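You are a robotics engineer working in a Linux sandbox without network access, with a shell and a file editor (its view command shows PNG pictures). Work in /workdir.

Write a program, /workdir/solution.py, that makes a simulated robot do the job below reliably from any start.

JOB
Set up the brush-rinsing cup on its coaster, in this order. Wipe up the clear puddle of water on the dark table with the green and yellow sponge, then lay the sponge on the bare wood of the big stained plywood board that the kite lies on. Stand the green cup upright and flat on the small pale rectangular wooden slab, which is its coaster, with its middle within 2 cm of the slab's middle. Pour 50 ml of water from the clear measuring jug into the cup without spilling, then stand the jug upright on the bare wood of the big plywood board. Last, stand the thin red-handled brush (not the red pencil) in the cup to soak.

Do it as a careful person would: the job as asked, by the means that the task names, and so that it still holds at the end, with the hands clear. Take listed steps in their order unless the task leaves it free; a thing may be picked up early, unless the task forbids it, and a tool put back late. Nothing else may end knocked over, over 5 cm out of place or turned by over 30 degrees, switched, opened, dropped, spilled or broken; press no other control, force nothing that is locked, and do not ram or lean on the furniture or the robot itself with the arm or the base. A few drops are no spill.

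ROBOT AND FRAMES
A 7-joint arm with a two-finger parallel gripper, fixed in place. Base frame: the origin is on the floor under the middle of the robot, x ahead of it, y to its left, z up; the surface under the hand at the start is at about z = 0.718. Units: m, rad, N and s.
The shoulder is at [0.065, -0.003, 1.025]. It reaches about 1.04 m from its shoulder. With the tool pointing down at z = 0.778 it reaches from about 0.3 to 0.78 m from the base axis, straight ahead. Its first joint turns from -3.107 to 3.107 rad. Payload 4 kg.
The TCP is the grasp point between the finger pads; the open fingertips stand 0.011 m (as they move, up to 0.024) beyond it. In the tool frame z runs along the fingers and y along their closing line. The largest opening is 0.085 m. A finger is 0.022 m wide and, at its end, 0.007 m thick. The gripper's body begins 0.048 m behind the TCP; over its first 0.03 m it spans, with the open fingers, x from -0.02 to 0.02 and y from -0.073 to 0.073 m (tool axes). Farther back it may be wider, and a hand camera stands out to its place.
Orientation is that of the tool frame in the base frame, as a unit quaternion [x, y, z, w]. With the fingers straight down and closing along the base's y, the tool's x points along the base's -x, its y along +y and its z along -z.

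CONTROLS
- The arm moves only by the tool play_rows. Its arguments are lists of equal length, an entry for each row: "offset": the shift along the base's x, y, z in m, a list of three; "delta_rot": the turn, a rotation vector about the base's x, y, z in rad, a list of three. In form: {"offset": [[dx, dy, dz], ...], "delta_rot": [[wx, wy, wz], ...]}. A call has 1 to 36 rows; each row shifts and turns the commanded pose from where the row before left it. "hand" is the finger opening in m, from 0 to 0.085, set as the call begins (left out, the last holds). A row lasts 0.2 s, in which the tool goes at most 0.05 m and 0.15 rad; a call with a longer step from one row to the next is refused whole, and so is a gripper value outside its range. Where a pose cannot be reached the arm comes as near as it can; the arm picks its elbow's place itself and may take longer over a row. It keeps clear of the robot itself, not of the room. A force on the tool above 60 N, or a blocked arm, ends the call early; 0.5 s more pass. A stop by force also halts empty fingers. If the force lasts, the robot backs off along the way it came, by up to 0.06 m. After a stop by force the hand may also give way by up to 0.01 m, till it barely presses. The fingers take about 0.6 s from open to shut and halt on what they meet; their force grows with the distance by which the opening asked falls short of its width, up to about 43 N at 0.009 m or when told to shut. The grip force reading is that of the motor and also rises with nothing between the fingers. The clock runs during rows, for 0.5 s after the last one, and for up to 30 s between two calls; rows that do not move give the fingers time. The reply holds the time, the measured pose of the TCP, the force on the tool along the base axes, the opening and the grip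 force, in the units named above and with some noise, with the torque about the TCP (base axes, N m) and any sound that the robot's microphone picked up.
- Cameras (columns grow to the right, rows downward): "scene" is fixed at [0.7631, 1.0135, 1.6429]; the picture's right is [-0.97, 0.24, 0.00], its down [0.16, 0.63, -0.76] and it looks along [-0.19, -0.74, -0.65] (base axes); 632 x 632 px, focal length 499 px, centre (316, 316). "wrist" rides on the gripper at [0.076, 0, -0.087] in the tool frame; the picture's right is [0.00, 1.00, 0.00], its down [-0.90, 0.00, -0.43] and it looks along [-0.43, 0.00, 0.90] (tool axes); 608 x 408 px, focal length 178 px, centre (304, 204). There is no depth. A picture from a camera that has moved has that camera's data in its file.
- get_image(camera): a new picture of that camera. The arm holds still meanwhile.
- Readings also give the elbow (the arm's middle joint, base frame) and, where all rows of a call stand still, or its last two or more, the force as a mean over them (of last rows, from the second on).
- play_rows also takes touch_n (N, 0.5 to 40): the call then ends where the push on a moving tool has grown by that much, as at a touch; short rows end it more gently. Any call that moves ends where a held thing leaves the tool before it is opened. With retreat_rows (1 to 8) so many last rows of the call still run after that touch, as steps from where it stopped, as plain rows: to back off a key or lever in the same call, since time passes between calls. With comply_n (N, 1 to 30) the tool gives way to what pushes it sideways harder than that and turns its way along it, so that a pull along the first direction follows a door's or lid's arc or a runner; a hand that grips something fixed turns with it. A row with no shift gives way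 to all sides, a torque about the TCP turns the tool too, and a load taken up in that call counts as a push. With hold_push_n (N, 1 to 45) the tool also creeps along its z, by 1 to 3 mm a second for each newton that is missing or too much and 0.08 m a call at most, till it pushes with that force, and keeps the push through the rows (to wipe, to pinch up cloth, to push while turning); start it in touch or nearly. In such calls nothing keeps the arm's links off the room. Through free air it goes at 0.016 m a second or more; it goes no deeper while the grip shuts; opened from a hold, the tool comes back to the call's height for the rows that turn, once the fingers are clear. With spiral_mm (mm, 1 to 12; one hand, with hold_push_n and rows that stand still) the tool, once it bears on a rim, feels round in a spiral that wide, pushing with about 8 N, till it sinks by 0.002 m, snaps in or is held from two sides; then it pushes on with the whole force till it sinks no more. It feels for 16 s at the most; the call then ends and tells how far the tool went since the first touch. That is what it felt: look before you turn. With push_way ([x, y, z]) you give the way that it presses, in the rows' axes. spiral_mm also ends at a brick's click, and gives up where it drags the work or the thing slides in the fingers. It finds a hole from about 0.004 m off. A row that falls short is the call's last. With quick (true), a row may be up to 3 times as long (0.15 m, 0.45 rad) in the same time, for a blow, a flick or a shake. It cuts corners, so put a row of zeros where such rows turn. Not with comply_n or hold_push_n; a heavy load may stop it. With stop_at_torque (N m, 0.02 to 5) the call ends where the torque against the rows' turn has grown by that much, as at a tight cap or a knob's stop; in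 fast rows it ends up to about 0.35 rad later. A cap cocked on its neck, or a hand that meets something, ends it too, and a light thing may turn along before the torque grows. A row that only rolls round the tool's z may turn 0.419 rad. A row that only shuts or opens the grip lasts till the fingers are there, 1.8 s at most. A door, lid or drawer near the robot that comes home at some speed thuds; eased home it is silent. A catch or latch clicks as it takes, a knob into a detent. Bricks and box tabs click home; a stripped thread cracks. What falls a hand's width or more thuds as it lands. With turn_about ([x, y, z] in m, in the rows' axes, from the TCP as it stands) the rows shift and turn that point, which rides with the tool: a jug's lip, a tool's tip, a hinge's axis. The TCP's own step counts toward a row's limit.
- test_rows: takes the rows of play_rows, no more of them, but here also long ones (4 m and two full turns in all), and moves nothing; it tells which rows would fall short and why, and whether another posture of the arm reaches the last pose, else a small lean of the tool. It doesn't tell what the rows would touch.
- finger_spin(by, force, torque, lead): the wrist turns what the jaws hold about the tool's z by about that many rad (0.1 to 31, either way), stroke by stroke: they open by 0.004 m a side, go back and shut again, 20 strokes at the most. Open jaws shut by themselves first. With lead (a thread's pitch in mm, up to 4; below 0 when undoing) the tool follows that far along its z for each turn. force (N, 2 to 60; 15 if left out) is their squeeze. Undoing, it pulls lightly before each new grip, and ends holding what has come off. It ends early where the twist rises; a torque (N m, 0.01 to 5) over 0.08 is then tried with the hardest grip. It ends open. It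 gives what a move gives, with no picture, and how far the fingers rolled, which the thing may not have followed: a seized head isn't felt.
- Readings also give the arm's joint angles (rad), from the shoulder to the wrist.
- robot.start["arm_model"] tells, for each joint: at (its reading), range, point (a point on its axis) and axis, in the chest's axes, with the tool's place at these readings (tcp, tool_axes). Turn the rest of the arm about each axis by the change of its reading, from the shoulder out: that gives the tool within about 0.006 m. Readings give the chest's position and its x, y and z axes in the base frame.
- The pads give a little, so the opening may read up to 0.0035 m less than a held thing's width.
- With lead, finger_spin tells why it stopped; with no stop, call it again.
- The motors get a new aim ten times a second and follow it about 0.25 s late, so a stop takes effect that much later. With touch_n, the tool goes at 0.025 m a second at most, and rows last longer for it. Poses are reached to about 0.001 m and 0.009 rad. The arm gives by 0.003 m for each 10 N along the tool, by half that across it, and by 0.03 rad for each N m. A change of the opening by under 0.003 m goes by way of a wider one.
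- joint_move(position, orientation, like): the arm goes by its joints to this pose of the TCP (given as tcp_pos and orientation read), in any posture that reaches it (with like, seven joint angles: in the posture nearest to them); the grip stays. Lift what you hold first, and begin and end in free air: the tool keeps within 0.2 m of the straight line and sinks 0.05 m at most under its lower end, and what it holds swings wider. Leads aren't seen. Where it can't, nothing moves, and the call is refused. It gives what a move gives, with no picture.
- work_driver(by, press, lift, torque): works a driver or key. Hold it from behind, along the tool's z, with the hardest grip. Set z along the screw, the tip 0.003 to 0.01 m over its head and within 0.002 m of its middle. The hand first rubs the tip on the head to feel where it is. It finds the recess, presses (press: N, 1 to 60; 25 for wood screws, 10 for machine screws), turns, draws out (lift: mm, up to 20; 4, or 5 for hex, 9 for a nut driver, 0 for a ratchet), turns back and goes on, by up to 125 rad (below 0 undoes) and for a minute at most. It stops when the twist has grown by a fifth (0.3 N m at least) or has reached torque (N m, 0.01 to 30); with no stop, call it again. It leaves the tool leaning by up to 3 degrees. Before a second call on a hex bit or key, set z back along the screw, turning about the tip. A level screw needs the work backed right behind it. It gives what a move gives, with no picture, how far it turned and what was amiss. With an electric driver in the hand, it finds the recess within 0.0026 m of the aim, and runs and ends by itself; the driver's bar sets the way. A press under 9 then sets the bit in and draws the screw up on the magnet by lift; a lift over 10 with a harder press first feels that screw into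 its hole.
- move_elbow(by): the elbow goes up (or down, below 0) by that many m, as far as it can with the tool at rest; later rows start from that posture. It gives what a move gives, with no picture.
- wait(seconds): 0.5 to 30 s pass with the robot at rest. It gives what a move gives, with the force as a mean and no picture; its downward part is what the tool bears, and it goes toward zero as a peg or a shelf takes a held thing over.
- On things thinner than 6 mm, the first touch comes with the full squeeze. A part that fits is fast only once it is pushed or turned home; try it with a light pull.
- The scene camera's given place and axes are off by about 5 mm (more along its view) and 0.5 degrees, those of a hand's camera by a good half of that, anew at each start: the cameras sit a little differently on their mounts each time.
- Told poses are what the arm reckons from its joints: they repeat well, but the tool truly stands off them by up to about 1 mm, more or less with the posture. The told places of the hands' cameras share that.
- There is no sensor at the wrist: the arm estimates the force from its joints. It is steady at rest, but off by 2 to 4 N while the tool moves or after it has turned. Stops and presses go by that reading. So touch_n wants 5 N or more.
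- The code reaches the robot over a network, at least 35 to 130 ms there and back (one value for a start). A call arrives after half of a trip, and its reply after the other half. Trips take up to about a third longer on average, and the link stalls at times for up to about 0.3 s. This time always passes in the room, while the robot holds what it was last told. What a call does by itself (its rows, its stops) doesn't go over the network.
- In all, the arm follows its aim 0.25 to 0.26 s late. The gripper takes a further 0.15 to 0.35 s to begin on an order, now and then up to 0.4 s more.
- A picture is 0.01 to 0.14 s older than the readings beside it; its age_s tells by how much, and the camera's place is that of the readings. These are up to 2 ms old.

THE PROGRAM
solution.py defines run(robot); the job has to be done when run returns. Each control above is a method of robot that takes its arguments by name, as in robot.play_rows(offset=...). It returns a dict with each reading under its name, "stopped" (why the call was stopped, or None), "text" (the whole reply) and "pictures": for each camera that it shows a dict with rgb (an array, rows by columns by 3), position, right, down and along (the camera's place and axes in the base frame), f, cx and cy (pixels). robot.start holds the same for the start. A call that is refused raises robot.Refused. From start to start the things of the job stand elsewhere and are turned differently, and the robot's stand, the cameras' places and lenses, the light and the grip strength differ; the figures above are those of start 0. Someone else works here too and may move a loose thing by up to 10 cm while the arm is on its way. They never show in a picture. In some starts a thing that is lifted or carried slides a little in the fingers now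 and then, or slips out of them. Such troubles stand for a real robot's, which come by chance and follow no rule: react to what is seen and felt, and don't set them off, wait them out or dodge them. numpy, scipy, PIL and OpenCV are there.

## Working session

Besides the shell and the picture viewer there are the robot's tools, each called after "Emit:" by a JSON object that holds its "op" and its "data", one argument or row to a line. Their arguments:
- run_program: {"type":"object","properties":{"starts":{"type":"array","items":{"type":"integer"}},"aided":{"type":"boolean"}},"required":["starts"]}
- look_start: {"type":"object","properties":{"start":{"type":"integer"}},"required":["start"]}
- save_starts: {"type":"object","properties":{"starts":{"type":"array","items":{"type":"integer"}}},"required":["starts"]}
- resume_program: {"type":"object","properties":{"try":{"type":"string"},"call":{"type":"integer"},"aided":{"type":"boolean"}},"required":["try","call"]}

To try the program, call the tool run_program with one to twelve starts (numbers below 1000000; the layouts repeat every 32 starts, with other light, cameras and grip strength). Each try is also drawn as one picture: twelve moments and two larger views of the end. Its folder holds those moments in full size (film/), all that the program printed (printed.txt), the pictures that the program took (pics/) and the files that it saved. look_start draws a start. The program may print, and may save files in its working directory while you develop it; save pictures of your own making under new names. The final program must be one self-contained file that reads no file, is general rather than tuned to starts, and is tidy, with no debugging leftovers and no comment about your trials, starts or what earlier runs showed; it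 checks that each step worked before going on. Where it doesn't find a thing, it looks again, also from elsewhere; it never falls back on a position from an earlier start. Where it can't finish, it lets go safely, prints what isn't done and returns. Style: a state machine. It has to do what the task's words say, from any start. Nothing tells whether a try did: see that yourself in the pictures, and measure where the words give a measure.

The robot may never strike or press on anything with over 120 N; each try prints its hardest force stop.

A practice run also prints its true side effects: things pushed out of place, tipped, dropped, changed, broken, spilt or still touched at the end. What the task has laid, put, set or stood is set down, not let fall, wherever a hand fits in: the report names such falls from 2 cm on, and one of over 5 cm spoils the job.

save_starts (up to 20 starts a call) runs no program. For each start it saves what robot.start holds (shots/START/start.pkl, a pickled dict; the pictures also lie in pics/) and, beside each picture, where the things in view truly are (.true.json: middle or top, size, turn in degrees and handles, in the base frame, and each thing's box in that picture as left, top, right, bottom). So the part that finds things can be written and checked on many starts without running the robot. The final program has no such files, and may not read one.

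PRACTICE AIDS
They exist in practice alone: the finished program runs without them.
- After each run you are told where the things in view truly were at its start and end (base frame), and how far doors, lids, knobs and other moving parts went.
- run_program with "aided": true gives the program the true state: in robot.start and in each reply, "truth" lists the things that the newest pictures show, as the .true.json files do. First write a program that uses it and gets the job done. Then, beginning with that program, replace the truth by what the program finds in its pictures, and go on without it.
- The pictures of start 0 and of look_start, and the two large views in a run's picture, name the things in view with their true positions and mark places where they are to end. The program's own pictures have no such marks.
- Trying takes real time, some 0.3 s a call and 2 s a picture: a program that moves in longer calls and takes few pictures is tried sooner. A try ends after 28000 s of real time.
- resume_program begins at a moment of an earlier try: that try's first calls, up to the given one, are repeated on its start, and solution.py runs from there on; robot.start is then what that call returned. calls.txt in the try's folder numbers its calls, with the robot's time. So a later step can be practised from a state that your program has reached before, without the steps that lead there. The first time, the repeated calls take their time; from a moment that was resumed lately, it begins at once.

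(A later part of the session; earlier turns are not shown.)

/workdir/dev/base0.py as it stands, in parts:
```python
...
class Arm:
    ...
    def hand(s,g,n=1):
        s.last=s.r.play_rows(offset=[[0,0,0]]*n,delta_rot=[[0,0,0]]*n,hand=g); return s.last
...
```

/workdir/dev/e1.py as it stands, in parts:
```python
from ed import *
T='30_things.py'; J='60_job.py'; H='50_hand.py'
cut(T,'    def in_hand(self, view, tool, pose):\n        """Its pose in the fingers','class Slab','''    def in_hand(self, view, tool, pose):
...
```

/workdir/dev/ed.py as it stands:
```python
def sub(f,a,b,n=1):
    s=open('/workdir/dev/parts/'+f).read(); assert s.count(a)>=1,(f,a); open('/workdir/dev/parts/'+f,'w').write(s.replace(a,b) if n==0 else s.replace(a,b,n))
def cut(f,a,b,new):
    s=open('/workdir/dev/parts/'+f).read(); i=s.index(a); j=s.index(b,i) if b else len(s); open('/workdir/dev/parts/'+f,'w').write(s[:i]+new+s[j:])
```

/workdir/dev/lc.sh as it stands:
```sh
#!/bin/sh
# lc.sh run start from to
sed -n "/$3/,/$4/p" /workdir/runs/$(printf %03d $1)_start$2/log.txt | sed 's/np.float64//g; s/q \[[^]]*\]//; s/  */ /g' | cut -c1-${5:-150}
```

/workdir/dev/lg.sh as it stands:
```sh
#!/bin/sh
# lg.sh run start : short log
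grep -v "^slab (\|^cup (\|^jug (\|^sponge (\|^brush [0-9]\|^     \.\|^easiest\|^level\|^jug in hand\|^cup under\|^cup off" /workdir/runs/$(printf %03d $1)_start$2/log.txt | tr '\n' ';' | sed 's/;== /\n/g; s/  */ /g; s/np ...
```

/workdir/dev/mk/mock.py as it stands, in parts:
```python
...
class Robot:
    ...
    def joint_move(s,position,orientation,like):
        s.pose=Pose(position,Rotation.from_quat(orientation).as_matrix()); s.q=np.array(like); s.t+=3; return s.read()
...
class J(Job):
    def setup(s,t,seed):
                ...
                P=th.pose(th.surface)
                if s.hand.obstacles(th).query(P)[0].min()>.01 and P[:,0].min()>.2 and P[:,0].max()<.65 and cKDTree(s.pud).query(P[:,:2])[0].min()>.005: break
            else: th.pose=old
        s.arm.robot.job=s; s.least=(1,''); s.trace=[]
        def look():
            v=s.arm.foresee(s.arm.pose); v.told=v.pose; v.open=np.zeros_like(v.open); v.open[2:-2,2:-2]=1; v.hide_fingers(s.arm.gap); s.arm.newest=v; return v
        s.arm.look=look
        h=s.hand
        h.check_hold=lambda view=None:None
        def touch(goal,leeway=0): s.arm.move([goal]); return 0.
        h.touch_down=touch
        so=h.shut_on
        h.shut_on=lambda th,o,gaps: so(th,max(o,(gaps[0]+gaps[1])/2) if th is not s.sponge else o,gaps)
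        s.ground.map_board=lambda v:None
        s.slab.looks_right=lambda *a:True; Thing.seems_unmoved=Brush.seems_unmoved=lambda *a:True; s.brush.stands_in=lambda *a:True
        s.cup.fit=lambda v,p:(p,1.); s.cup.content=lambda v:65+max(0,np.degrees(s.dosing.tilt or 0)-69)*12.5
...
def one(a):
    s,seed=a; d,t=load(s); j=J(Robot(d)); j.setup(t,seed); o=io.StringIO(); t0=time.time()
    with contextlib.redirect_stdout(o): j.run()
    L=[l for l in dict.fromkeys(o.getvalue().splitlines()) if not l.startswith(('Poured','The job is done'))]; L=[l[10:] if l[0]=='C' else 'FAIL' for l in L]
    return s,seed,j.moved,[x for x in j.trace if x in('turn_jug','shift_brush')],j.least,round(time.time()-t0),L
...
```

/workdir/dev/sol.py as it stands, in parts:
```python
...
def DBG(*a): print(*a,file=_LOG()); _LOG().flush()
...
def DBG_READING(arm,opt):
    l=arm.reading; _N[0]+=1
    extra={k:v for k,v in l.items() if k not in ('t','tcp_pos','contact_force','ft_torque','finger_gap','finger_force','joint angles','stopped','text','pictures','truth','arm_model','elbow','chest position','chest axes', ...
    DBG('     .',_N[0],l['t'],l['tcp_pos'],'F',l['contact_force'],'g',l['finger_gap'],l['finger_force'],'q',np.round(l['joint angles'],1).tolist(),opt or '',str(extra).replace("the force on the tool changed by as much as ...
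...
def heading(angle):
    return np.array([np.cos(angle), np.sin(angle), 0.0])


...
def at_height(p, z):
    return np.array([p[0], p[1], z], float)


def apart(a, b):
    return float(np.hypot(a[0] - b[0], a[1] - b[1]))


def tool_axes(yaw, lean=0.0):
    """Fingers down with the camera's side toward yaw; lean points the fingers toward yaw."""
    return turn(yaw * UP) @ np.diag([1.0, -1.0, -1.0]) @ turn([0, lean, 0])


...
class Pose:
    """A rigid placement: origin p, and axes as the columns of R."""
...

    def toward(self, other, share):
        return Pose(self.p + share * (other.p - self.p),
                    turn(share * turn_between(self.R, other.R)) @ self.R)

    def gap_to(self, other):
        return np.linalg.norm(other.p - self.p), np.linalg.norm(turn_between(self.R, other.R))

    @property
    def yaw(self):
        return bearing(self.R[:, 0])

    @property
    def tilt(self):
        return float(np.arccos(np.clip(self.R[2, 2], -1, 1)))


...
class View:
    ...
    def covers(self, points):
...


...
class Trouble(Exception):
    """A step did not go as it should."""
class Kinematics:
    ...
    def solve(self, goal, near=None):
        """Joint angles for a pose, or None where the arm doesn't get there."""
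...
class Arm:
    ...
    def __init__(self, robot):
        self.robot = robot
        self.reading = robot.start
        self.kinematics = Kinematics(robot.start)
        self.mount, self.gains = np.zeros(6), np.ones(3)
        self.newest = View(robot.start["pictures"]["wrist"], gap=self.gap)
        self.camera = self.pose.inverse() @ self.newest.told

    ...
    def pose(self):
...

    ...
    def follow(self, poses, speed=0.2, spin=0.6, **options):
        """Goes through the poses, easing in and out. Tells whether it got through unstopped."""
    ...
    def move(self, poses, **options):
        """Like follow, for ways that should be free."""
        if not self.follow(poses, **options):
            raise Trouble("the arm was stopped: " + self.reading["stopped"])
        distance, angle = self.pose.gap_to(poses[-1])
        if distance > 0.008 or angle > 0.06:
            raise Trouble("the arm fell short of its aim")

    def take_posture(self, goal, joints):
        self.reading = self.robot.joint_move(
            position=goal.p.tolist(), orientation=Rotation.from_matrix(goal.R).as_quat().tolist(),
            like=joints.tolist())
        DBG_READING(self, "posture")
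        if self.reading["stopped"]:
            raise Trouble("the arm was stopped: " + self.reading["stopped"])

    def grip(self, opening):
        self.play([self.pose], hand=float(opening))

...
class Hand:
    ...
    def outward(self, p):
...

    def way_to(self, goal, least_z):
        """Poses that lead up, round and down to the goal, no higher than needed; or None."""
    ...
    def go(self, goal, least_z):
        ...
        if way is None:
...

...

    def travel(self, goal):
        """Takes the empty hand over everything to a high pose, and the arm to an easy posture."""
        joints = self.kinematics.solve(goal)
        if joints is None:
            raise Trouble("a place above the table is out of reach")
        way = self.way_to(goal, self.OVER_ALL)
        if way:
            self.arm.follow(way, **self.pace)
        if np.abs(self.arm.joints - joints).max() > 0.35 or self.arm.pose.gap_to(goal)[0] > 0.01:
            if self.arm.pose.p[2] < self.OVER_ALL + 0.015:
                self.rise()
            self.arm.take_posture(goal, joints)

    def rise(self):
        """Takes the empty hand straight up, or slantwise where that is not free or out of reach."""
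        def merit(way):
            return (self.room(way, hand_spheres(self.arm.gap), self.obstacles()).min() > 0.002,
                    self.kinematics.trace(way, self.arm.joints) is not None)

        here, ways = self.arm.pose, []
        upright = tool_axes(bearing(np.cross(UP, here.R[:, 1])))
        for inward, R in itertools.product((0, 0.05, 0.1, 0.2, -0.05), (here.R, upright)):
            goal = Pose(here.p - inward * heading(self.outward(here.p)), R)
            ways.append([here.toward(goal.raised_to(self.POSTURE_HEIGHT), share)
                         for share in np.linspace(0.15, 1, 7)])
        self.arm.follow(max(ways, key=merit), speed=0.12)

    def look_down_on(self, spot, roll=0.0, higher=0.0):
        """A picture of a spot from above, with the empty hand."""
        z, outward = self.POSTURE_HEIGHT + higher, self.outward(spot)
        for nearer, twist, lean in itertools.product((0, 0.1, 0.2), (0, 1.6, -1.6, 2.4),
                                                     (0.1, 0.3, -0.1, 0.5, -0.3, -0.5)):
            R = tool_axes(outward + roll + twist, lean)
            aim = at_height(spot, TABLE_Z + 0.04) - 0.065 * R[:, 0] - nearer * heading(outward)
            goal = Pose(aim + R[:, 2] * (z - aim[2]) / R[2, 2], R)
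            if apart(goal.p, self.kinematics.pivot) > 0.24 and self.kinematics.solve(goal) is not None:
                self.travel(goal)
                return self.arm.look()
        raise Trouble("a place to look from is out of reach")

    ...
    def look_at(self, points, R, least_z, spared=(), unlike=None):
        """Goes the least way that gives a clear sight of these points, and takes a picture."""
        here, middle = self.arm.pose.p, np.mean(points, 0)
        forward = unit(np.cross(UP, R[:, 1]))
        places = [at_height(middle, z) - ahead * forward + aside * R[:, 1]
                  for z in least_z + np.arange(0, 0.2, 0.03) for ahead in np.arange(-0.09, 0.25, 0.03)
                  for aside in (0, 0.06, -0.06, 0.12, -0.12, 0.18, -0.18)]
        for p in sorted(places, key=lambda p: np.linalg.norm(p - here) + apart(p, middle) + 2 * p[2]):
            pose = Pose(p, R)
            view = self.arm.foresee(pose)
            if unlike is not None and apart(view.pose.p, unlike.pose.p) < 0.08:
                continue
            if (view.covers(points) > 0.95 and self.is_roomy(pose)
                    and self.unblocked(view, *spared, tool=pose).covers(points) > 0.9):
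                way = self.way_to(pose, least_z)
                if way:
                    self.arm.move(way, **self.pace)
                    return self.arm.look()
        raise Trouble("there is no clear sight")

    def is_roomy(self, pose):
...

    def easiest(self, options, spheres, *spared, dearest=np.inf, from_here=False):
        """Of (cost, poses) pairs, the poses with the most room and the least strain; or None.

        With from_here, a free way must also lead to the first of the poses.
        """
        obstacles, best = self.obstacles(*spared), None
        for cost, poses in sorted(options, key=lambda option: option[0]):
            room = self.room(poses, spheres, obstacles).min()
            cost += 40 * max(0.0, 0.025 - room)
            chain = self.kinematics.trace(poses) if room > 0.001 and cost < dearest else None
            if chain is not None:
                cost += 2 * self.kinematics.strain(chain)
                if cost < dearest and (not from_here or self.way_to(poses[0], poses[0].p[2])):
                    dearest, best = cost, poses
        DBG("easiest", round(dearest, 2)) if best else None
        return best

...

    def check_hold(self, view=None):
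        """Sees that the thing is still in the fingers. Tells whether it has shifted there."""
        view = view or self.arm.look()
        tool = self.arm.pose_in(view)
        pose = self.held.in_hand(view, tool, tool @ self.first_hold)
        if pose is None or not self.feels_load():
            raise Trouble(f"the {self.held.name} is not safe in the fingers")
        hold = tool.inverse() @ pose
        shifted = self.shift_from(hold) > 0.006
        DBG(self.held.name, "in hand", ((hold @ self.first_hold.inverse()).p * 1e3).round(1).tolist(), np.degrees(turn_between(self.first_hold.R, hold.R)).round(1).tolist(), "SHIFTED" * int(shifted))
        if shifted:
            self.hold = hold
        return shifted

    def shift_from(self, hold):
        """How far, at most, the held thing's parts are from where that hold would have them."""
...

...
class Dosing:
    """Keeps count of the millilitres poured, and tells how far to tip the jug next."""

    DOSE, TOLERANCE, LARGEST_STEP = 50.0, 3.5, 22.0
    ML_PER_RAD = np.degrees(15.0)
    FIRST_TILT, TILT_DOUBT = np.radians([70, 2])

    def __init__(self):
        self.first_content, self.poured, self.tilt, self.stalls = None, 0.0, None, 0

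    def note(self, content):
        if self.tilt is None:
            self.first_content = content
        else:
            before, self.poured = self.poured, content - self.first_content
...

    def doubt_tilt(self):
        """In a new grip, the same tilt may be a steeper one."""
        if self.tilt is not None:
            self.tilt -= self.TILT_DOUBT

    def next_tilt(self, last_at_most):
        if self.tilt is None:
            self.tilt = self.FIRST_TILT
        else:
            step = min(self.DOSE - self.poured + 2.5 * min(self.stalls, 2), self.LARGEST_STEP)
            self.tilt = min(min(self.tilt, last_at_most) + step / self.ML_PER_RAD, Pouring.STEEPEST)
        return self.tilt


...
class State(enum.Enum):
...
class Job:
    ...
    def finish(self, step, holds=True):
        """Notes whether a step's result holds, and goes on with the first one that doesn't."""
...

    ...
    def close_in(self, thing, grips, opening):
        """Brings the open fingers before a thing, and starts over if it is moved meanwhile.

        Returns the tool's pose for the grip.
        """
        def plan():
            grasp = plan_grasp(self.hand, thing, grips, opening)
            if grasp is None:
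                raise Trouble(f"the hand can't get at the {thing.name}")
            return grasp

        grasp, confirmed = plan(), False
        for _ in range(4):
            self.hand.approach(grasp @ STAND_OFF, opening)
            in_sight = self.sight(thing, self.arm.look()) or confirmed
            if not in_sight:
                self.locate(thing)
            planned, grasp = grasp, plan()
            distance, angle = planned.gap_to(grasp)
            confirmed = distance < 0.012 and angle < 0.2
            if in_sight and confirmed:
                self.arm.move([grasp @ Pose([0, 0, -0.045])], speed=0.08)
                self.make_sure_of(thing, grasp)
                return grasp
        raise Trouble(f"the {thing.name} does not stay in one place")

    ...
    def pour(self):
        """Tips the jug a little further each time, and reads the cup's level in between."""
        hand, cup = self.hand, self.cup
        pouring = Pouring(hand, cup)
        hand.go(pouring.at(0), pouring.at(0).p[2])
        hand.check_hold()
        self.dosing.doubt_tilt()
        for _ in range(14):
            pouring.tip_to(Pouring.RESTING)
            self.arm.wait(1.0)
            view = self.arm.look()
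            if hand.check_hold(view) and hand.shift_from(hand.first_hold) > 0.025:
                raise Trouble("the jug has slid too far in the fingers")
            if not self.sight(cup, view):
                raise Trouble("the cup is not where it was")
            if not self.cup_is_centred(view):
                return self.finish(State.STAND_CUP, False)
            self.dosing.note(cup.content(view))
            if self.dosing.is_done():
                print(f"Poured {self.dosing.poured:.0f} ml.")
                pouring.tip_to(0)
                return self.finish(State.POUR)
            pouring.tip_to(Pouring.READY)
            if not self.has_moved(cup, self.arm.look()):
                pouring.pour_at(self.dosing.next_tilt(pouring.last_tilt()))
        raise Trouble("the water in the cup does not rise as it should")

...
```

```bash
cd /workdir/dev; cp sol.py sol_022.py; cat > e.py <<'EOF'
from ed import *
cut('40_arm.py','    def take_posture','    def grip','''    def take_posture(self, goal):
        """Goes to a pose by the joints, in an easy posture. Tells whether there was a way."""
        joints = self.kinematics.solve(goal)
        if joints is None:
            return False
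        try:
            self.reading = self.robot.joint_move(
                position=goal.p.tolist(), orientation=Rotation.from_matrix(goal.R).as_quat().tolist(),
                like=joints.tolist())
        except self.robot.Refused:
            DBG("REFUSED posture")
            return False
        DBG_READING(self, "posture")
        if self.reading["stopped"]:
            raise Trouble("the arm was stopped: " + self.reading["stopped"])
        return True

''')
sub('40_arm.py','''        if not self.follow(poses, **options):
            raise Trouble("the arm was stopped: " + self.reading["stopped"])
        distance, angle = self.pose.gap_to(poses[-1])
        if distance > 0.008 or angle > 0.06:
            raise Trouble("the arm fell short of its aim")
''','''        unstopped = self.follow(poses, **options)
        if not unstopped or not self.pose.is_near(poses[-1], 0.008, 0.06):
            self.missed.append(poses[-1])
            raise Trouble("the arm fell short of its aim: " + (self.reading["stopped"] or "no stop"))
''')
sub('40_arm.py','''        self.mount, self.gains = np.zeros(6), np.ones(3)
''','''        self.mount, self.gains, self.missed = np.zeros(6), np.ones(3), []
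''')
sub('10_geometry.py','''    @property
    def yaw(self):''','''    def is_near(self, other, distance, angle):
        return bool(np.less(self.gap_to(other), (distance, angle)).all())

    @property
    def yaw(self):''')
cut('50_hand.py','    def travel','    def rise','''    def travel(self, goal):
        """Takes the empty hand over everything to a high pose, and the arm to an easy posture."""
        def in_the_open(pose):
            spot = self.kinematics.pivot + 0.48 * heading(self.outward(pose.p))
            return Pose(at_height(spot, self.POSTURE_HEIGHT), tool_axes(pose.yaw))

        arm, joints = self.arm, self.kinematics.solve(goal)
        if joints is None:
            raise Trouble("a place above the table is out of reach")
        way = self.way_to(goal, self.OVER_ALL)
        if way:
            arm.follow(way, **self.pace)
        if np.abs(arm.joints - joints).max() < 0.35 and arm.pose.is_near(goal, 0.01, 0.1):
            return
        if arm.pose.p[2] < self.OVER_ALL + 0.015:
            self.rise()
        if not arm.take_posture(goal):
            arm.follow([in_the_open(arm.pose)], **self.pace)
            arm.take_posture(in_the_open(goal))
            self.go(goal, self.OVER_ALL)

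''')
sub('50_hand.py','''            cost += 40 * max(0.0, 0.025 - room)
''','''            cost += 40 * max(0.0, 0.025 - room) + 0.5 * self.arm.misses_near(poses)
''')
sub('40_arm.py','''    def take_posture''','''    def misses_near(self, poses):
        """How often the arm has fallen short of an aim like one of these."""
        return sum(any(aim.is_near(pose, 0.03, 0.12) for pose in poses) for aim in self.missed)

    def take_posture''')
sub('50_hand.py','''            if apart(goal.p, self.kinematics.pivot) > 0.24 and self.kinematics.solve(goal) is not None:
''','''            if (apart(goal.p, self.kinematics.pivot) > 0.24 and not self.arm.misses_near([goal])
                    and self.kinematics.solve(goal) is not None):
''')
sub('50_hand.py','''            if (view.covers(points) > 0.95 and self.is_roomy(pose)
''','''            if (view.covers(points) > 0.95 and self.is_roomy(pose) and not self.arm.misses_near([pose])
''')
sub('60_job.py','''            distance, angle = planned.gap_to(grasp)
            confirmed = distance < 0.012 and angle < 0.2
''','''            confirmed = planned.is_near(grasp, 0.012, 0.2)
''')
# dosing
sub('50_hand.py','''    def check_hold(self, view=None):''','''    def check_hold(self, view=None, least_shift=0.006):''')
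sub('50_hand.py','self.shift_from(hold) > 0.006','self.shift_from(hold) > least_shift')
sub('60_job.py','''    FIRST_TILT, TILT_DOUBT = np.radians([70, 2])
''','''    FIRST_TILT, NEW_GRIP, SLIDE = np.radians([70, 2, 1])
''')
cut('60_job.py','    def doubt_tilt','    def next_tilt','''    def doubt_tilt(self, by):
        """Once the jug sits otherwise in the fingers, the same tilt may be a steeper one."""
        if self.tilt is not None:
            self.tilt -= by

''')
sub('60_job.py','self.dosing.doubt_tilt()','self.dosing.doubt_tilt(Dosing.NEW_GRIP)')
sub('60_job.py','''            if hand.check_hold(view) and hand.shift_from(hand.first_hold) > 0.025:
                raise Trouble("the jug has slid too far in the fingers")
''','''            if hand.check_hold(view, 0.0035):
                self.dosing.doubt_tilt(Dosing.SLIDE)
''')
sub('60_job.py','''                return self.finish(State.POUR)
''','''                return self.finish(State.POUR)
            if hand.shift_from(hand.first_hold) > 0.025:
                raise Trouble("the jug has slid too far in the fingers")
''')
EOF
python e.py; sh build.sh; cp sol.py ../solution.py; timeout 500 python mock.py "[(s,0) for s in range(0,32,4)]"
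```

```text
0 0  [] (0.004, 'wipe') 9 ['pour 50 ml into the cup: J.setup.<locals>.<lambda>() takes from 0 to 1 positional arguments but 2 were given', 'FAIL']
4 0  [] (0.004, 'wipe') 7 ['pour 50 ml into the cup: J.setup.<locals>.<lambda>() takes from 0 to 1 positional arguments but 2 were given', 'FAIL']
8 0  ['turn_jug'] (0.005, 'wipe') 14 ['pour 50 ml into the cup: J.setup.<locals>.<lambda>() takes from 0 to 1 positional arguments but 2 were given', 'FAIL']
12 0  [] (0.006, 'wipe') 8 ['pour 50 ml into the cup: J.setup.<locals>.<lambda>() takes from 0 to 1 positional arguments but 2 were given', 'FAIL']
16 0  ['turn_jug'] (0.003, 'wipe') 7 ['pour 50 ml into the cup: J.setup.<locals>.<lambda>() takes from 0 to 1 positional arguments but 2 were given', 'FAIL']
20 0  [] (0.005, 'wipe') 8 ['pour 50 ml into the cup: J.setup.<locals>.<lambda>() takes from 0 to 1 positional arguments but 2 were given', 'FAIL']
24 0  [] (0.004, 'wipe') 7 ['pour 50 ml into the cup: J.setup.<locals>.<lambda>() takes from 0 to 1 positional arguments but 2 were given', 'FAIL']
28 0  [] (0.02, 'put_back') 11 ['pour 50 ml into the cup: J.setup.<locals>.<lambda>() takes from 0 to 1 positional arguments but 2 were given', 'FAIL']
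8 runs; longest 14 turn 2 shift 0
```

```bash
cd /workdir/dev; sed -i 's/h.check_hold=lambda view=None:None/h.check_hold=lambda *a:None/' mock.py; timeout 570 python mock.py "[(s,0) for s in range(0,32)]"
```

```text
32 runs; longest 11 turn 5 shift 4
```

Emit:
{"op": "run_program", "data": {
  "starts": [34,41,42,43,44,47]
}}

```text
start 34: the program ran to its end; ended at 413 s after 208 calls; force stops 0; side effects: none; picture: runs/023_start34/film.png
truly, at the start (base frame, m): sponge middle [0.352, -0.165, 0.734]; plywood work board top [0.91, -0.03, 0.72], turned -90.0 degrees; rinse cup middle [0.32, 0.4, 0.761], turned -90.0 degrees; dye sample board middle [0.35, 0.2, 0.722], turned -90.0 degrees; measuring jug middle [0.555, 0.447, 0.79], turned 33.0 degrees; glue brush middle [0.452, 0.015, 0.721], turned -57.0 degrees; paper offcut middle [0.49, -0.137, 0.72], its own corners [[0.468, -0.098, 0.718], [0.478, -0.15, 0.722], [0.507, -0.18, 0.718], [0.499, -0.076, 0.718]], 100% lying open; paper offcut middle [0.522, -0.103, 0.719], its own corners [[0.5, -0.073, 0.718], [0.469, -0.095, 0.718], [0.558, -0.136, 0.718], [0.555, -0.103, 0.718]], 100% lying open; paper offcut middle [0.485, -0.208, 0.72], its own corners [[0.449, -0.194, 0.718], [0.46, -0.22, 0.718], [0.494, -0.223, 0.721], [0.518, -0.195, 0.718]], 100% lying open; paper offcut middle [0.523, -0.185, 0.72], its own corners [[0.502, -0.177, 0.719], [0.507, -0.187, 0.719], [0.545, -0.199, 0.718], [0.531, -0.178, 0.718]], 100% lying open; paper offcut middle [0.552, -0.07, 0.719], its own corners [[0.532, -0.057, 0.723], [0.535, -0.094, 0.719], [0.567, -0.105, 0.718], [0.568, -0.045, 0.718]], 100% lying open; paper offcut middle [0.547, -0.164, 0.72], its own corners [[0.542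, -0.139, 0.718], [0.533, -0.18, 0.718], [0.558, -0.173, 0.72], [0.559, -0.153, 0.718]], 100% lying open; line spool middle [0.505, -0.278, 0.738], turned -70.0 degrees; small open bag middle [0.505, -0.278, 0.734]
truly, at the end (base frame, m): sponge middle [0.698, 0.007, 0.736]; plywood work board top [0.91, -0.03, 0.72], turned -90.0 degrees; rinse cup middle [0.35, 0.202, 0.77], turned -93.0 degrees; dye sample board middle [0.35, 0.2, 0.722], turned -90.0 degrees; measuring jug middle [0.679, 0.182, 0.792], turned -132.0 degrees; glue brush middle [0.34, 0.224, 0.802], turned -61.0 degrees; paper offcut middle [0.552, -0.07, 0.719], its own corners [[0.532, -0.057, 0.723], [0.535, -0.094, 0.719], [0.567, -0.105, 0.718], [0.568, -0.045, 0.718]], 100% lying open; paper scrap middle [0.713, 0.083, 0.721], its own corners [[0.7, 0.088, 0.72], [0.715, 0.07, 0.72], [0.724, 0.076, 0.72], [0.712, 0.097, 0.72]], 100% lying open; paper offcut middle [0.522, -0.103, 0.719], its own corners [[0.5, -0.073, 0.718], [0.469, -0.095, 0.718], [0.558, -0.136, 0.718], [0.555, -0.103, 0.718]], 100% lying open; paper offcut middle [0.547, -0.164, 0.72], its own corners [[0.542, -0.139, 0.718], [0.533, -0.18, 0.718], [0.558, -0.173, 0.72], [0.559, -0.153, 0.718]], 100% lying open; paper offcut middle [0.49, -0.137, 0.72], its own corners [[0.468, -0.098, 0.718], [0.478, -0.15, 0.722], [0.507, -0.18, 0.718], [0.499, -0.076, 0.718]], 100% lying open; glue jar middle [0.818, 0.146, 0.766], turned -58.0 degrees; paper offcut middle [0.523, -0.185, 0.72], its own corners [[0.502, -0.177, 0.719], [0.507, -0.187, 0.719], [0.545, -0.199, 0.718], [0.531, -0.178, 0.718]], 100% lying open; paper offcut middle [0.485, -0.208, 0.72], its own corners [[0.449, -0.194, 0.718], [0.46, -0.22, 0.718],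 [0.494, -0.223, 0.721], [0.518, -0.195, 0.718]], 100% lying open; line spool middle [0.505, -0.278, 0.738], turned -70.0 degrees; small open bag middle [0.505, -0.278, 0.734]
Poured 49 ml.
The job is done.

start 41: the program ran to its end; ended at 397 s after 205 calls; force stops 0; side effects: none; picture: runs/023_start41/film.png
truly, at the start (base frame, m): sponge middle [0.313, -0.025, 0.734]; plywood work board top [0.91, 0.07, 0.72], turned -90.0 degrees; rinse cup middle [0.327, 0.489, 0.761], turned -129.0 degrees; dye sample board middle [0.35, 0.3, 0.722], turned -90.0 degrees; measuring jug middle [0.29, 0.64, 0.79], turned 164.0 degrees; glue brush middle [0.288, 0.172, 0.721], turned 152.0 degrees
truly, at the end (base frame, m): sponge middle [0.699, 0.105, 0.736]; plywood work board top [0.91, 0.07, 0.72], turned -90.0 degrees; rinse cup middle [0.35, 0.3, 0.77], turned -129.0 degrees; dye sample board middle [0.35, 0.3, 0.722], turned -90.0 degrees; measuring jug middle [0.684, 0.273, 0.792], turned -124.0 degrees; glue brush middle [0.372, 0.289, 0.802], turned 159.0 degrees; paper offcut middle [0.552, 0.03, 0.719], its own corners [[0.532, 0.043, 0.723], [0.535, 0.006, 0.719], [0.567, -0.005, 0.718], [0.568, 0.054, 0.718]], 100% lying open; paper offcut middle [0.522, -0.003, 0.719], its own corners [[0.5, 0.027, 0.718], [0.469, 0.004, 0.718], [0.558, -0.036, 0.718], [0.555, -0.003, 0.718]], 100% lying open; paper scrap middle [0.713, 0.183, 0.721], its own corners [[0.7, 0.187, 0.72], [0.715, 0.17, 0.72], [0.724, 0.176, 0.72], [0.712, 0.197, 0.72]], 100% lying open; paper offcut middle [0.547, -0.064, 0.72], its own corners [[0.542, -0.039, 0.718], [0.533, -0.08, 0.718], [0.558, -0.073, 0.72], [0.559, -0.053, 0.718]], 100% lying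 open; paper offcut middle [0.49, -0.037, 0.72], its own corners [[0.468, 0.002, 0.718], [0.478, -0.05, 0.722], [0.507, -0.08, 0.718], [0.499, 0.024, 0.718]], 100% lying open; paper offcut middle [0.523, -0.085, 0.72], its own corners [[0.502, -0.077, 0.719], [0.507, -0.087, 0.719], [0.545, -0.1, 0.718], [0.531, -0.078, 0.718]], 100% lying open; glue jar middle [0.818, 0.246, 0.766], turned -58.0 degrees; paper offcut middle [0.485, -0.108, 0.72], its own corners [[0.449, -0.094, 0.718], [0.46, -0.12, 0.718], [0.494, -0.123, 0.721], [0.518, -0.095, 0.718]], 100% lying open; line spool middle [0.505, -0.178, 0.738], turned -70.0 degrees; small open bag middle [0.505, -0.178, 0.734]
Poured 49 ml.
Could not take the brush: the brush is no longer before the fingers
The brush is no longer where it was.
The job is done.

start 42: the program ran to its end; ended at 386 s after 192 calls; force stops 0; side effects: none; picture: runs/023_start42/film.png
truly, at the start (base frame, m): sponge middle [0.282, -0.281, 0.734]; plywood work board top [0.91, -0.08, 0.72], turned -90.0 degrees; rinse cup middle [0.32, 0.35, 0.761], turned -90.0 degrees; dye sample board middle [0.336, 0.163, 0.722], turned 138.0 degrees; measuring jug middle [0.319, 0.487, 0.79], turned -8.0 degrees; glue brush middle [0.502, 0.009, 0.721], turned 92.0 degrees
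truly, at the end (base frame, m): sponge middle [0.697, -0.041, 0.736]; plywood work board top [0.91, -0.08, 0.72], turned -90.0 degrees; rinse cup middle [0.333, 0.163, 0.77], turned -90.0 degrees; dye sample board middle [0.336, 0.163, 0.722], turned 138.0 degrees; measuring jug middle [0.677, 0.131, 0.792], turned -137.0 degrees; paper offcut middle [0.552, -0.12, 0.719], its own corners [[0.532, -0.107, 0.723], [0.535, -0.144, 0.719], [0.567, -0.155, 0.718], [0.568, -0.096, 0.718]], 100% lying open; paper scrap middle [0.713, 0.033, 0.721], its own corners [[0.7, 0.037, 0.72], [0.715, 0.02, 0.72], [0.724, 0.026, 0.72], [0.712, 0.047, 0.72]], 100% lying open; paper offcut middle [0.522, -0.153, 0.719], its own corners [[0.5, -0.123, 0.718], [0.469, -0.146, 0.718], [0.558, -0.186, 0.718], [0.555, -0.153, 0.718]], 100% lying open; paper offcut middle [0.49, -0.187, 0.72], its own corners [[0.468, -0.148, 0.718], [0.478, -0.2, 0.722], [0.507, -0.23, 0.718], [0.499, -0.126, 0.718]], 100% lying open; paper offcut middle [0.547, -0.214, 0.72], its own corners [[0.542, -0.189, 0.718], [0.533, -0.23, 0.718], [0.558, -0.223, 0.72], [0.559, -0.203, 0.718]], 100% lying open; glue jar middle [0.818, 0.096, 0.766], turned -58.0 degrees; paper offcut middle [0.523, -0.235, 0.72], its own corners [[0.502, -0.227, 0.719], [0.507, -0.237, 0.719], [0.545, -0.25, 0.718], [0.531, -0.228, 0.718]], 100% lying open; paper offcut middle [0.485, -0.258, 0.72], its own corners [[0.449, -0.244, 0.718], [0.46, -0.27, 0.718], [0.494, -0.273, 0.721], [0.518, -0.245, 0.718]], 100% lying open; line spool middle [0.505, -0.328, 0.738], turned -70.0 degrees; small open bag middle [0.505, -0.328, 0.734]; glue jar cap middle [0.903, 0.077, 0.727], turned -90.0 degrees
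Poured 51 ml.
The job is done.

start 43: the program ran to its end; ended at 308 s after 163 calls; force stops 0; side effects: none; picture: runs/023_start43/film.png
truly, at the start (base frame, m): sponge middle [0.377, -0.066, 0.734]; plywood work board top [0.91, -0.03, 0.72], turned -90.0 degrees; rinse cup middle [0.32, 0.4, 0.761], turned -90.0 degrees; dye sample board middle [0.339, 0.213, 0.722], turned 148.0 degrees; measuring jug middle [0.357, 0.522, 0.79], turned -1.0 degrees; glue brush middle [0.553, 0.279, 0.721], turned -102.0 degrees; paper offcut middle [0.49, -0.137, 0.72], its own corners [[0.468, -0.098, 0.718], [0.478, -0.15, 0.722], [0.507, -0.18, 0.718], [0.499, -0.076, 0.718]], 100% lying open; paper offcut middle [0.522, -0.103, 0.719], its own corners [[0.5, -0.073, 0.718], [0.469, -0.096, 0.718], [0.558, -0.136, 0.718], [0.555, -0.103, 0.718]], 100% lying open; paper offcut middle [0.552, -0.07, 0.719], its own corners [[0.532, -0.057, 0.723], [0.535, -0.094, 0.719], [0.567, -0.105, 0.718], [0.568, -0.046, 0.718]], 100% lying open; paper offcut middle [0.547, -0.164, 0.72], its own corners [[0.542, -0.139, 0.718], [0.533, -0.18, 0.718], [0.558, -0.173, 0.72], [0.559, -0.153, 0.718]], 100% lying open; paper offcut middle [0.523, -0.185, 0.72], its own corners [[0.502, -0.177, 0.719], [0.507, -0.187, 0.719], [0.545, -0.2, 0.718], [0.531, -0.178, 0.718]], 100% lying open; paper offcut middle [0.485, -0.208, 0.72], its own corners [[0.449, -0.194, 0.718], [0.46, -0.22, 0.718], [0.494, -0.223, 0.721], [0.518, -0.195, 0.718]], 100% lying open; line spool middle [0.505, -0.278, 0.738], turned -70.0 degrees; small open bag middle [0.505, -0.278, 0.734]; paper scrap middle [0.713, 0.083, 0.721], its own corners [[0.7, 0.087, 0.72], [0.715, 0.07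, 0.72], [0.724, 0.076, 0.72], [0.712, 0.097, 0.72]], 100% lying open
truly, at the end (base frame, m): sponge middle [0.699, 0.005, 0.736]; plywood work board top [0.91, -0.03, 0.72], turned -90.0 degrees; rinse cup middle [0.341, 0.213, 0.77], turned -89.0 degrees; dye sample board middle [0.339, 0.213, 0.722], turned 148.0 degrees; measuring jug middle [0.686, 0.181, 0.792], turned -128.0 degrees; glue brush middle [0.332, 0.236, 0.802], turned -69.0 degrees; paper offcut middle [0.552, -0.07, 0.719], its own corners [[0.532, -0.057, 0.723], [0.535, -0.094, 0.719], [0.567, -0.105, 0.718], [0.568, -0.046, 0.718]], 100% lying open; paper scrap middle [0.713, 0.083, 0.721], its own corners [[0.7, 0.087, 0.72], [0.715, 0.07, 0.72], [0.724, 0.076, 0.72], [0.712, 0.097, 0.72]], 100% lying open; paper offcut middle [0.522, -0.103, 0.719], its own corners [[0.5, -0.073, 0.718], [0.469, -0.096, 0.718], [0.558, -0.136, 0.718], [0.555, -0.103, 0.718]], 100% lying open; paper offcut middle [0.547, -0.164, 0.72], its own corners [[0.542, -0.139, 0.718], [0.533, -0.18, 0.718], [0.558, -0.173, 0.72], [0.559, -0.153, 0.718]], 100% lying open; paper offcut middle [0.49, -0.137, 0.72], its own corners [[0.468, -0.098, 0.718], [0.478, -0.15, 0.722], [0.507, -0.18, 0.718], [0.499, -0.076, 0.718]], 100% lying open; glue jar middle [0.818, 0.146, 0.766], turned -58.0 degrees; paper offcut middle [0.523, -0.185, 0.72], its own corners [[0.502, -0.177, 0.719], [0.507, -0.187, 0.719], [0.545, -0.2, 0.718], [0.531, -0.178, 0.718]], 100% lying open; paper offcut middle [0.485, -0.208, 0.72], its own corners [[0.449, -0.194, 0.718], [0.46, -0.22, 0.718], [0.494, -0.223, 0.721], [0.518, -0.195, 0.718]], 100% lying open; line spool middle [0.505, -0.278, 0.738], turned -70.0 degrees; small open bag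 middle [0.505, -0.278, 0.734]
Poured 52 ml.
The job is done.

start 44: the program ran to its end; ended at 649 s after 290 calls; force stops 0; side effects: none; picture: runs/023_start44/film.png
truly, at the start (base frame, m): sponge middle [0.385, -0.116, 0.734]; plywood work board top [0.91, -0.03, 0.72], turned -90.0 degrees; rinse cup middle [0.326, 0.409, 0.761], turned -72.0 degrees; dye sample board middle [0.35, 0.2, 0.722], turned -90.0 degrees; measuring jug middle [0.461, 0.459, 0.79], turned -84.0 degrees; glue brush middle [0.429, 0.109, 0.721], turned -171.0 degrees; paper offcut middle [0.49, -0.137, 0.72], its own corners [[0.468, -0.098, 0.718], [0.478, -0.15, 0.722], [0.507, -0.18, 0.718], [0.499, -0.076, 0.718]], 100% lying open; paper offcut middle [0.522, -0.103, 0.719], its own corners [[0.5, -0.073, 0.718], [0.469, -0.096, 0.718], [0.558, -0.136, 0.718], [0.555, -0.103, 0.718]], 100% lying open
truly, at the end (base frame, m): sponge middle [0.694, 0.008, 0.736]; plywood work board top [0.91, -0.03, 0.72], turned -90.0 degrees; rinse cup middle [0.35, 0.199, 0.77], turned -72.0 degrees; dye sample board middle [0.35, 0.2, 0.722], turned -90.0 degrees; measuring jug middle [0.674, 0.178, 0.792], turned -130.0 degrees; glue brush middle [0.368, 0.182, 0.802], turned 141.0 degrees; paper offcut middle [0.552, -0.07, 0.719], its own corners [[0.532, -0.057, 0.723], [0.535, -0.094, 0.719], [0.567, -0.105, 0.718], [0.568, -0.046, 0.718]], 100% lying open; paper scrap middle [0.713, 0.083, 0.721], its own corners [[0.7, 0.087, 0.72], [0.715, 0.07, 0.72], [0.724, 0.076, 0.72], [0.712, 0.097, 0.72]], 100% lying open; paper offcut middle [0.522, -0.103, 0.719], its own corners [[0.5, -0.073, 0.718], [0.469, -0.096, 0.718], [0.558, -0.136, 0.718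], [0.555, -0.103, 0.718]], 100% lying open; paper offcut middle [0.547, -0.164, 0.72], its own corners [[0.542, -0.139, 0.718], [0.533, -0.18, 0.718], [0.558, -0.173, 0.72], [0.559, -0.153, 0.718]], 100% lying open; paper offcut middle [0.49, -0.137, 0.72], its own corners [[0.468, -0.098, 0.718], [0.478, -0.15, 0.722], [0.507, -0.18, 0.718], [0.499, -0.076, 0.718]], 100% lying open; paper offcut middle [0.523, -0.185, 0.72], its own corners [[0.502, -0.177, 0.719], [0.507, -0.187, 0.719], [0.545, -0.2, 0.718], [0.531, -0.178, 0.718]], 100% lying open; glue jar middle [0.818, 0.146, 0.766], turned -58.0 degrees; paper offcut middle [0.485, -0.208, 0.72], its own corners [[0.449, -0.194, 0.718], [0.46, -0.22, 0.718], [0.494, -0.223, 0.721], [0.518, -0.195, 0.718]], 100% lying open; line spool middle [0.505, -0.278, 0.738], turned -70.0 degrees; small open bag middle [0.505, -0.278, 0.734]
Could not pour 50 ml into the cup: the water in the cup does not rise as it should
Poured 50 ml.
The job is done.

start 47: the program ran to its end; ended at 370 s after 183 calls; force stops 0; side effects: glue jar was pushed out of place; picture: runs/023_start47/film.png
truly, at the start (base frame, m): sponge middle [0.242, -0.192, 0.734]; plywood work board top [0.91, -0.08, 0.72], turned -90.0 degrees; rinse cup middle [0.327, 0.332, 0.761], turned -155.0 degrees; dye sample board middle [0.35, 0.15, 0.722], turned -90.0 degrees; measuring jug middle [0.366, 0.528, 0.79], turned 166.0 degrees; glue brush middle [0.55, 0.062, 0.721], turned 80.0 degrees; paper offcut middle [0.49, -0.187, 0.72], its own corners [[0.468, -0.148, 0.718], [0.478, -0.2, 0.722], [0.507, -0.23, 0.718], [0.499, -0.126, 0.718]], 100% lying open; paper offcut middle [0.522, -0.153, 0.719], its own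 corners [[0.5, -0.123, 0.718], [0.469, -0.146, 0.718], [0.558, -0.186, 0.718], [0.555, -0.153, 0.718]], 100% lying open; paper offcut middle [0.552, -0.12, 0.719], its own corners [[0.532, -0.107, 0.723], [0.535, -0.144, 0.719], [0.567, -0.155, 0.718], [0.568, -0.096, 0.718]], 100% lying open; paper offcut middle [0.547, -0.214, 0.72], its own corners [[0.542, -0.189, 0.718], [0.533, -0.23, 0.718], [0.558, -0.223, 0.72], [0.559, -0.203, 0.718]], 100% lying open; paper offcut middle [0.523, -0.235, 0.72], its own corners [[0.502, -0.227, 0.719], [0.507, -0.237, 0.719], [0.545, -0.25, 0.718], [0.531, -0.228, 0.718]], 100% lying open; paper offcut middle [0.485, -0.258, 0.72], its own corners [[0.449, -0.244, 0.718], [0.46, -0.27, 0.718], [0.494, -0.273, 0.721], [0.518, -0.245, 0.718]], 100% lying open; line spool middle [0.505, -0.328, 0.738], turned -70.0 degrees; small open bag middle [0.505, -0.328, 0.734]
truly, at the end (base frame, m): sponge middle [0.7, -0.041, 0.736]; plywood work board top [0.91, -0.08, 0.72], turned -90.0 degrees; rinse cup middle [0.347, 0.153, 0.77], turned -155.0 degrees; dye sample board middle [0.35, 0.15, 0.722], turned -90.0 degrees; measuring jug middle [0.673, 0.171, 0.792], turned 161.0 degrees; glue brush middle [0.342, 0.129, 0.802], turned 77.0 degrees; paper offcut middle [0.552, -0.12, 0.719], its own corners [[0.532, -0.107, 0.723], [0.535, -0.144, 0.719], [0.567, -0.155, 0.718], [0.568, -0.096, 0.718]], 100% lying open; paper scrap middle [0.713, 0.033, 0.721], its own corners [[0.7, 0.037, 0.72], [0.715, 0.02, 0.72], [0.724, 0.026, 0.72], [0.712, 0.047, 0.72]], 100% lying open; paper offcut middle [0.522, -0.153, 0.719], its own corners [[0.5, -0.123, 0.718], [0.469, -0.146, 0.718], [0.558, -0.186, 0.718], [0.555, -0.153, 0.718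]], 100% lying open; paper offcut middle [0.547, -0.214, 0.72], its own corners [[0.542, -0.189, 0.718], [0.533, -0.23, 0.718], [0.558, -0.223, 0.72], [0.559, -0.203, 0.718]], 100% lying open; paper offcut middle [0.49, -0.187, 0.72], its own corners [[0.468, -0.148, 0.718], [0.478, -0.2, 0.722], [0.507, -0.23, 0.718], [0.499, -0.126, 0.718]], 100% lying open; paper offcut middle [0.523, -0.235, 0.72], its own corners [[0.502, -0.227, 0.719], [0.507, -0.237, 0.719], [0.545, -0.25, 0.718], [0.531, -0.228, 0.718]], 100% lying open; glue jar middle [0.852, 0.077, 0.766], turned -20.0 degrees; paper offcut middle [0.485, -0.258, 0.72], its own corners [[0.449, -0.244, 0.718], [0.46, -0.27, 0.718], [0.494, -0.273, 0.721], [0.518, -0.245, 0.718]], 100% lying open; line spool middle [0.505, -0.328, 0.738], turned -70.0 degrees; small open bag middle [0.505, -0.328, 0.734]
Poured 49 ml.
The job is done.
```

```bash
cd /workdir/dev; ./lg.sh 23 47 400; ./lc.sh 23 47 "== STAND_JUG" "== TAKE_BRUSH"; for s in 44 47 41; do echo start $s; grep "CONTENT\|jug in hand\|^==" ../runs/023_start$s/log.txt | sed 's/np.float64//g' | tr '\n' ';' | sed 's/jug in hand/J/g; s/CONTENT/\n  C/g; s/-0.0/0/g; s/\.0\([],]\)/\1/g' | cut -c1-250; echo; done; grep -c REFUSED ../runs/023*/log.txt
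```

```text
== SURVEY 0.0; pic 0; pic 1; pic 2; pic 3; pic 4; pic 5; pic 6; pic 7;mount [-4.69 2.47 -1.38 5.28 5.03 -1.36] [0.21 0.97 1. 0.7 0.94 1. 0.74 0.93 0.93 0.98 0.8 0.98 0.7 ];best of [0.94];puddle 1355 [0.25882509 0.25761771]
TAKE_SPONGE 35.7; pic 8;best of [1.0]; pic 9; pic 10;sponge unmoved 0.83 1.0 1.2; pic 11;sponge unmoved 0.78 0.81 1.9; pic 12;sponge in hand [0.0, 0.0, -0.0] [-0.0, -0.0, -0.0] 
WIPE 57.7; pic 13;sponge in hand [-0.0, -0.0, 0.0] [-0.0, -0.0, -0.0] ; pic 14;sponge in hand [0.0, 0.0, -0.0] [0.0, -0.0, 0.0] ;water [(5524, [0.258, 0.26])];strokes 150 0.0063;touch -0.0003
WIPE 90.5; pic 15;sponge in hand [-0.0, 0.0, -0.0] [-0.0, -0.0, 0.0] ;best of []; pic 16;sponge in hand [-0.0, 0.0, -0.0] [0.0, 0.0, -0.0] ;best of [];water []
LAY_SPONGE 96.3; pic 17;sponge in hand [0.0, -0.0, 0.0] [0.0, 0.0, 0.0] ;touch -0.0005; pic 18;best of [1.0]
TAKE_CUP 117.6; pic 19;best of [0.0]; pic 20;best of [1.0]; pic 21; pic 22;cup unmoved 0.96 0.86 1.0; pic 23;cup unmoved 0.9 0.56 0.8; pic 24;best of [0.98];cup in hand [-1.2, -2.8, 1.9] [-0.3, -0.1, 0.0] 
STAND_CUP 135.3; pic 25;best of [0.98];cup in hand [-1.7, -2.9, 1.9] [-0.4, 0.4, 0.4] ;touch 0.0004; pic 26;best of [0.0]
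TAKE_JUG 149.4; pic 27;best of [1.0]; pic 28; pic 29;jug unmoved 0.89 0.69 0.1; pic 30;jug unmoved 0.77 0.54 0.4; pic 31;best of [1.44]
POUR 165.3;pouring -50.0; pic 32;best of [1.26]; pic 33;best of [1.32];CONTENT 63.8 poured 0.0 after None; pic 34;cup unmoved 0.72 0.32 1.2; pic 35;best of [1.23];CONTENT 77.6 poured 13.8 after 70.0; pic 36;cup unmoved 0.66 0.32 1.3; pic 37;best of [1.28];CONTENT 90.8 poured 27.0 after 71.47; pic 38;cup unmoved 0.67 0.33 1.6; pic 39;best of [1.31];CONTENT 104.9 poured 41.1 after 71.83; pic 40;cup 
STAND_JUG 302.7; pic 44;best of [1.07];touch -0.0019; pic 45;best of [1.0]
TAKE_BRUSH 322.6; pic 46;best of [0.0]; pic 47;best of [1.0];best of [1.0]; pic 48;best of [1.0]; pic 49;brush unmoved 1.0 0.0;touch -0.0006; pic 50;brush unmoved 1.0 0.0; pic 51;brush in hand -0.0015 1.0 99;brush in hand [-1.4, -0.0, -0.7] [-0.0, -0.0, 0.0] 
SOAK_BRUSH 344.3; pic 52;brush in hand -0.0025 1.04 72;brush in hand [-2.3, -0.0, -1.1] [-0.0, 0.0, 0.0] ;cup unmoved 0.85 0.81 4.1; pic 53;cup unmoved 0.76 0.94 4.3
INSPECT 359.8; pic 54; pic 55;brush stands 1.0; pic 56; pic 57;PRINT The job is done.;

== STAND_JUG 302.7
easiest 0.05
 . 142 310.6 [0.65, 0.208, 0.8747] F [-0.9, 0.5, -3.8] g 0.0043 20.5 
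 pic 44
sponge ((0.1), [0.7869, 0.0957, 0.718], (-32.6), False) (0.0, [0.6977, -0.0404, 0.718], (140.3), False)
best of [1.07]
jug in hand [-0.0, -0.0, 2.0] [-0.0, 2.0, 0.0] SHIFTED
 . 144 312.6 [0.6493, 0.206, 0.8758] F [-0.2, 0.6, -3.7] g 0.0043 20.6 
 . 145 315.9 [0.6501, 0.2069, 0.838] F [1.7, -1.2, 0.0] g 0.0043 20.4 {'touch_n': 6} {'stopped in row 13': "toucht"}
touch -0.0019
 . 146 316.6 [0.6499, 0.2061, 0.8384] F [1.0, -1.0, -0.8] g 0.0043 20.6 
 . 147 318.2 [0.65, 0.2062, 0.8386] F [1.0, -1.6, 0.6] g 0.0348 0.0 {'hand': 0.035} 
 . 148 320.6 [0.6492, 0.2106, 0.9139] F [-0.6, -1.0, -1.0] g 0.0348 0.0 
 . 149 322.6 [0.6005, 0.1409, 0.9974] F [-0.4, -0.8, 0.0] g 0.0348 0.0 
 pic 45
slab ((0.4), [0.3449, 0.15, 0.718], (0.2), True) ((0.4), [0.3449, 0.15, 0.718], (0.2), True)
jug ((0.93), [0.6853, 0.1673, 0.718], (-18.9), True) ((0.93), [0.6853, 0.1673, 0.718], (-18.9), True)
sponge ((0.93), [0.6986, -0.0417, 0.718], (140.2), True) ((0.93), [0.6986, -0.0417, 0.718], (-39.8), True)
brush 0.0 0.087 [ 0.5379 -0.0153 0.7215]
brush 1.0 0.087 [0.5626 0.1456 0.7215]
best of [1.0]
jug ((0.93), [0.6853, 0.1673, 0.718], (-18.9), True) ((0.93), [0.6853, 0.1673, 0.718], (-18.9), True)
== TAKE_BRUSH 322.6
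start 44
== SURVEY 0.0;== TAKE_SPONGE 47.9;== WIPE 68.2;== WIPE 96.6;== LAY_SPONGE 100.8;== TAKE_CUP 123.0;== STAND_CUP 142.5;== TAKE_JUG 158.3;J [0, 0, 2] [0, 0, 0] ;== POUR 172.3;J [0, 0, 2] [0, -2, 0] ;J [0, 0, 2] [0, -2, 0] SHIFTED;
  C 65.8 poured 0.0 after None;J [0, 0, 4] [0, 0, 0] SHIFTED;
  C 65.9 poured 0.1 after 69.0;J [0, 0, 4] [0, 2, 1.5] SHIFTED;
  C 84.1 poured 18.2 after 69.47;J [0, 0, 8] [0, 2, 0] SHIFTED;
  C 99.0 poured 33.1 after 69.93;J [0, 0, 6] [0, 0, 0] SHIFTED;
  C 103.7 poured 37.9 after 70.06;J [0, 0, 12] [0, 2, 0] SHIFTED;
  C 103.9 poured 38.0 after 69.86;J [0, 0, 12] [0, 2, 0] ;
  C 103.7 poured 37.9 after 70.62;J [0, 0, 12] [0, 2, 0] ;
  C 103.7 poured 37.9 after 71.53;J [0, 0, 18] [0, 2, 0] SHIFTED;
  C 107.1 poured 41.3 after 71.48;J [0, 0, 18] [0, 2, 0] ;
  C 107.3 poured 41.5 after 72.06;J [0, 0, 18] [0, 2, 0] ;
  C 110.0 poured 44.2 after 72.51;J [0, 0, 18] [0, 2, 0] ;
  C 110.6 poured 44.7 after 72.73;J [0, 0, 22] [0, 2, 0] SHIFTED;
  C 110.8 poured 44.9 after 72.25;J [0, 0, 24] [0, 2, 0] ;
  C 110.5 poured 44.7 after 72.92;== RECOVER 526.6;== PUT_BACK 527.7;J [0, 0, 24] [0, 2, 1.5] ;J [0, 0, 24] [0, 2, 1.5] ;== TAKE_JUG 550.6;J [0, 0, 2] [0, 0, 1.5] ;== POUR 563.4;J [0, 0, 2] [0, 0, 1.5] ;J [0, 0, 4] [0, 0, 1.5] SHIFTED;
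  C 116.0 poured 50.2 after 70.49;== STAND_JUG 580.6;J [0, 0, 2] [0, 0, 3] ;== TAKE_BRUSH 596.5;== SOAK_BRUSH 618.9;== INSPECT 635.3;

start 47
== SURVEY 0.0;== TAKE_SPONGE 35.7;== WIPE 57.7;== WIPE 90.5;== LAY_SPONGE 96.3;== TAKE_CUP 117.6;== STAND_CUP 135.3;== TAKE_JUG 149.4;J [0, 0, 4] [0, 0, 1.5] ;== POUR 165.3;J [0, 0, 4] [0, 0, 0] ;J [0, 0, 4] [0, 0, 0] SHIFTED;
  C 63.8 poured 0.0 after None;J [0, 0, 4] [0, 0, 0] ;
  C 77.6 poured 13.8 after 70.0;J [0, 0, 4] [0, 0, 1.5] ;
  C 90.8 poured 27.0 after 71.47;J [0, 0, 2] [0, 0, 1.5] SHIFTED;
  C 104.9 poured 41.1 after 71.83;J [0, 0, 2] [0, 0, 1.5] ;
  C 104.5 poured 40.7 after 72.42;J [0, 0, 2] [0, 0, 1.5] ;
  C 112.8 poured 48.9 after 73.21;== STAND_JUG 302.7;J [0, 0, 2] [0, 2, 0] SHIFTED;== TAKE_BRUSH 322.6;== SOAK_BRUSH 344.3;== INSPECT 359.8;

start 41
== SURVEY 0.0;== TAKE_SPONGE 35.8;== WIPE 52.7;== WIPE 80.7;== WIPE 97.5;== LAY_SPONGE 101.5;== TAKE_CUP 120.1;== STAND_CUP 135.8;== TAKE_JUG 150.2;J [0, 0, 2] [0, 0, 1.5] ;== POUR 167.4;J [0, 0, 0] [0, 0, 1.5] ;J [0, 0, 2] [0, 2, 1.5] SHIFTED;
  C 62.5 poured 0.0 after None;J [0, 0, 0] [0, 0, 1.5] SHIFTED;
  C 99.9 poured 37.4 after 69.0;J [0, 0, 2] [0, 2, 1.5] SHIFTED;
  C 99.3 poured 36.8 after 68.84;J [0, 0, 2] [0, 2, 1.5] ;
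  C 104.4 poured 41.9 after 69.86;J [0, 0, 2] [0, 2, 1.5] ;
  C 104.4 poured 41.9 after 70.26;J [0, 0, 2] [0, 2, 1.5] ;
  C 111.7 poured 49.2 after 70.94;== STAND_JUG 308.1;J [0, 0, 6] [0, 0, 1.5] SHIFTED;== TAKE_BRUSH 324.7;== RECOVER 339.6;== TAKE_BRUSH 343.6;== SOAK_BRUSH 368.4;== INSPECT 383.6;

../runs/023_start34/log.txt:1
../runs/023_start41/log.txt:0
../runs/023_start42/log.txt:0
../runs/023_start43/log.txt:0
../runs/023_start44/log.txt:0
../runs/023_start47/log.txt:0
```

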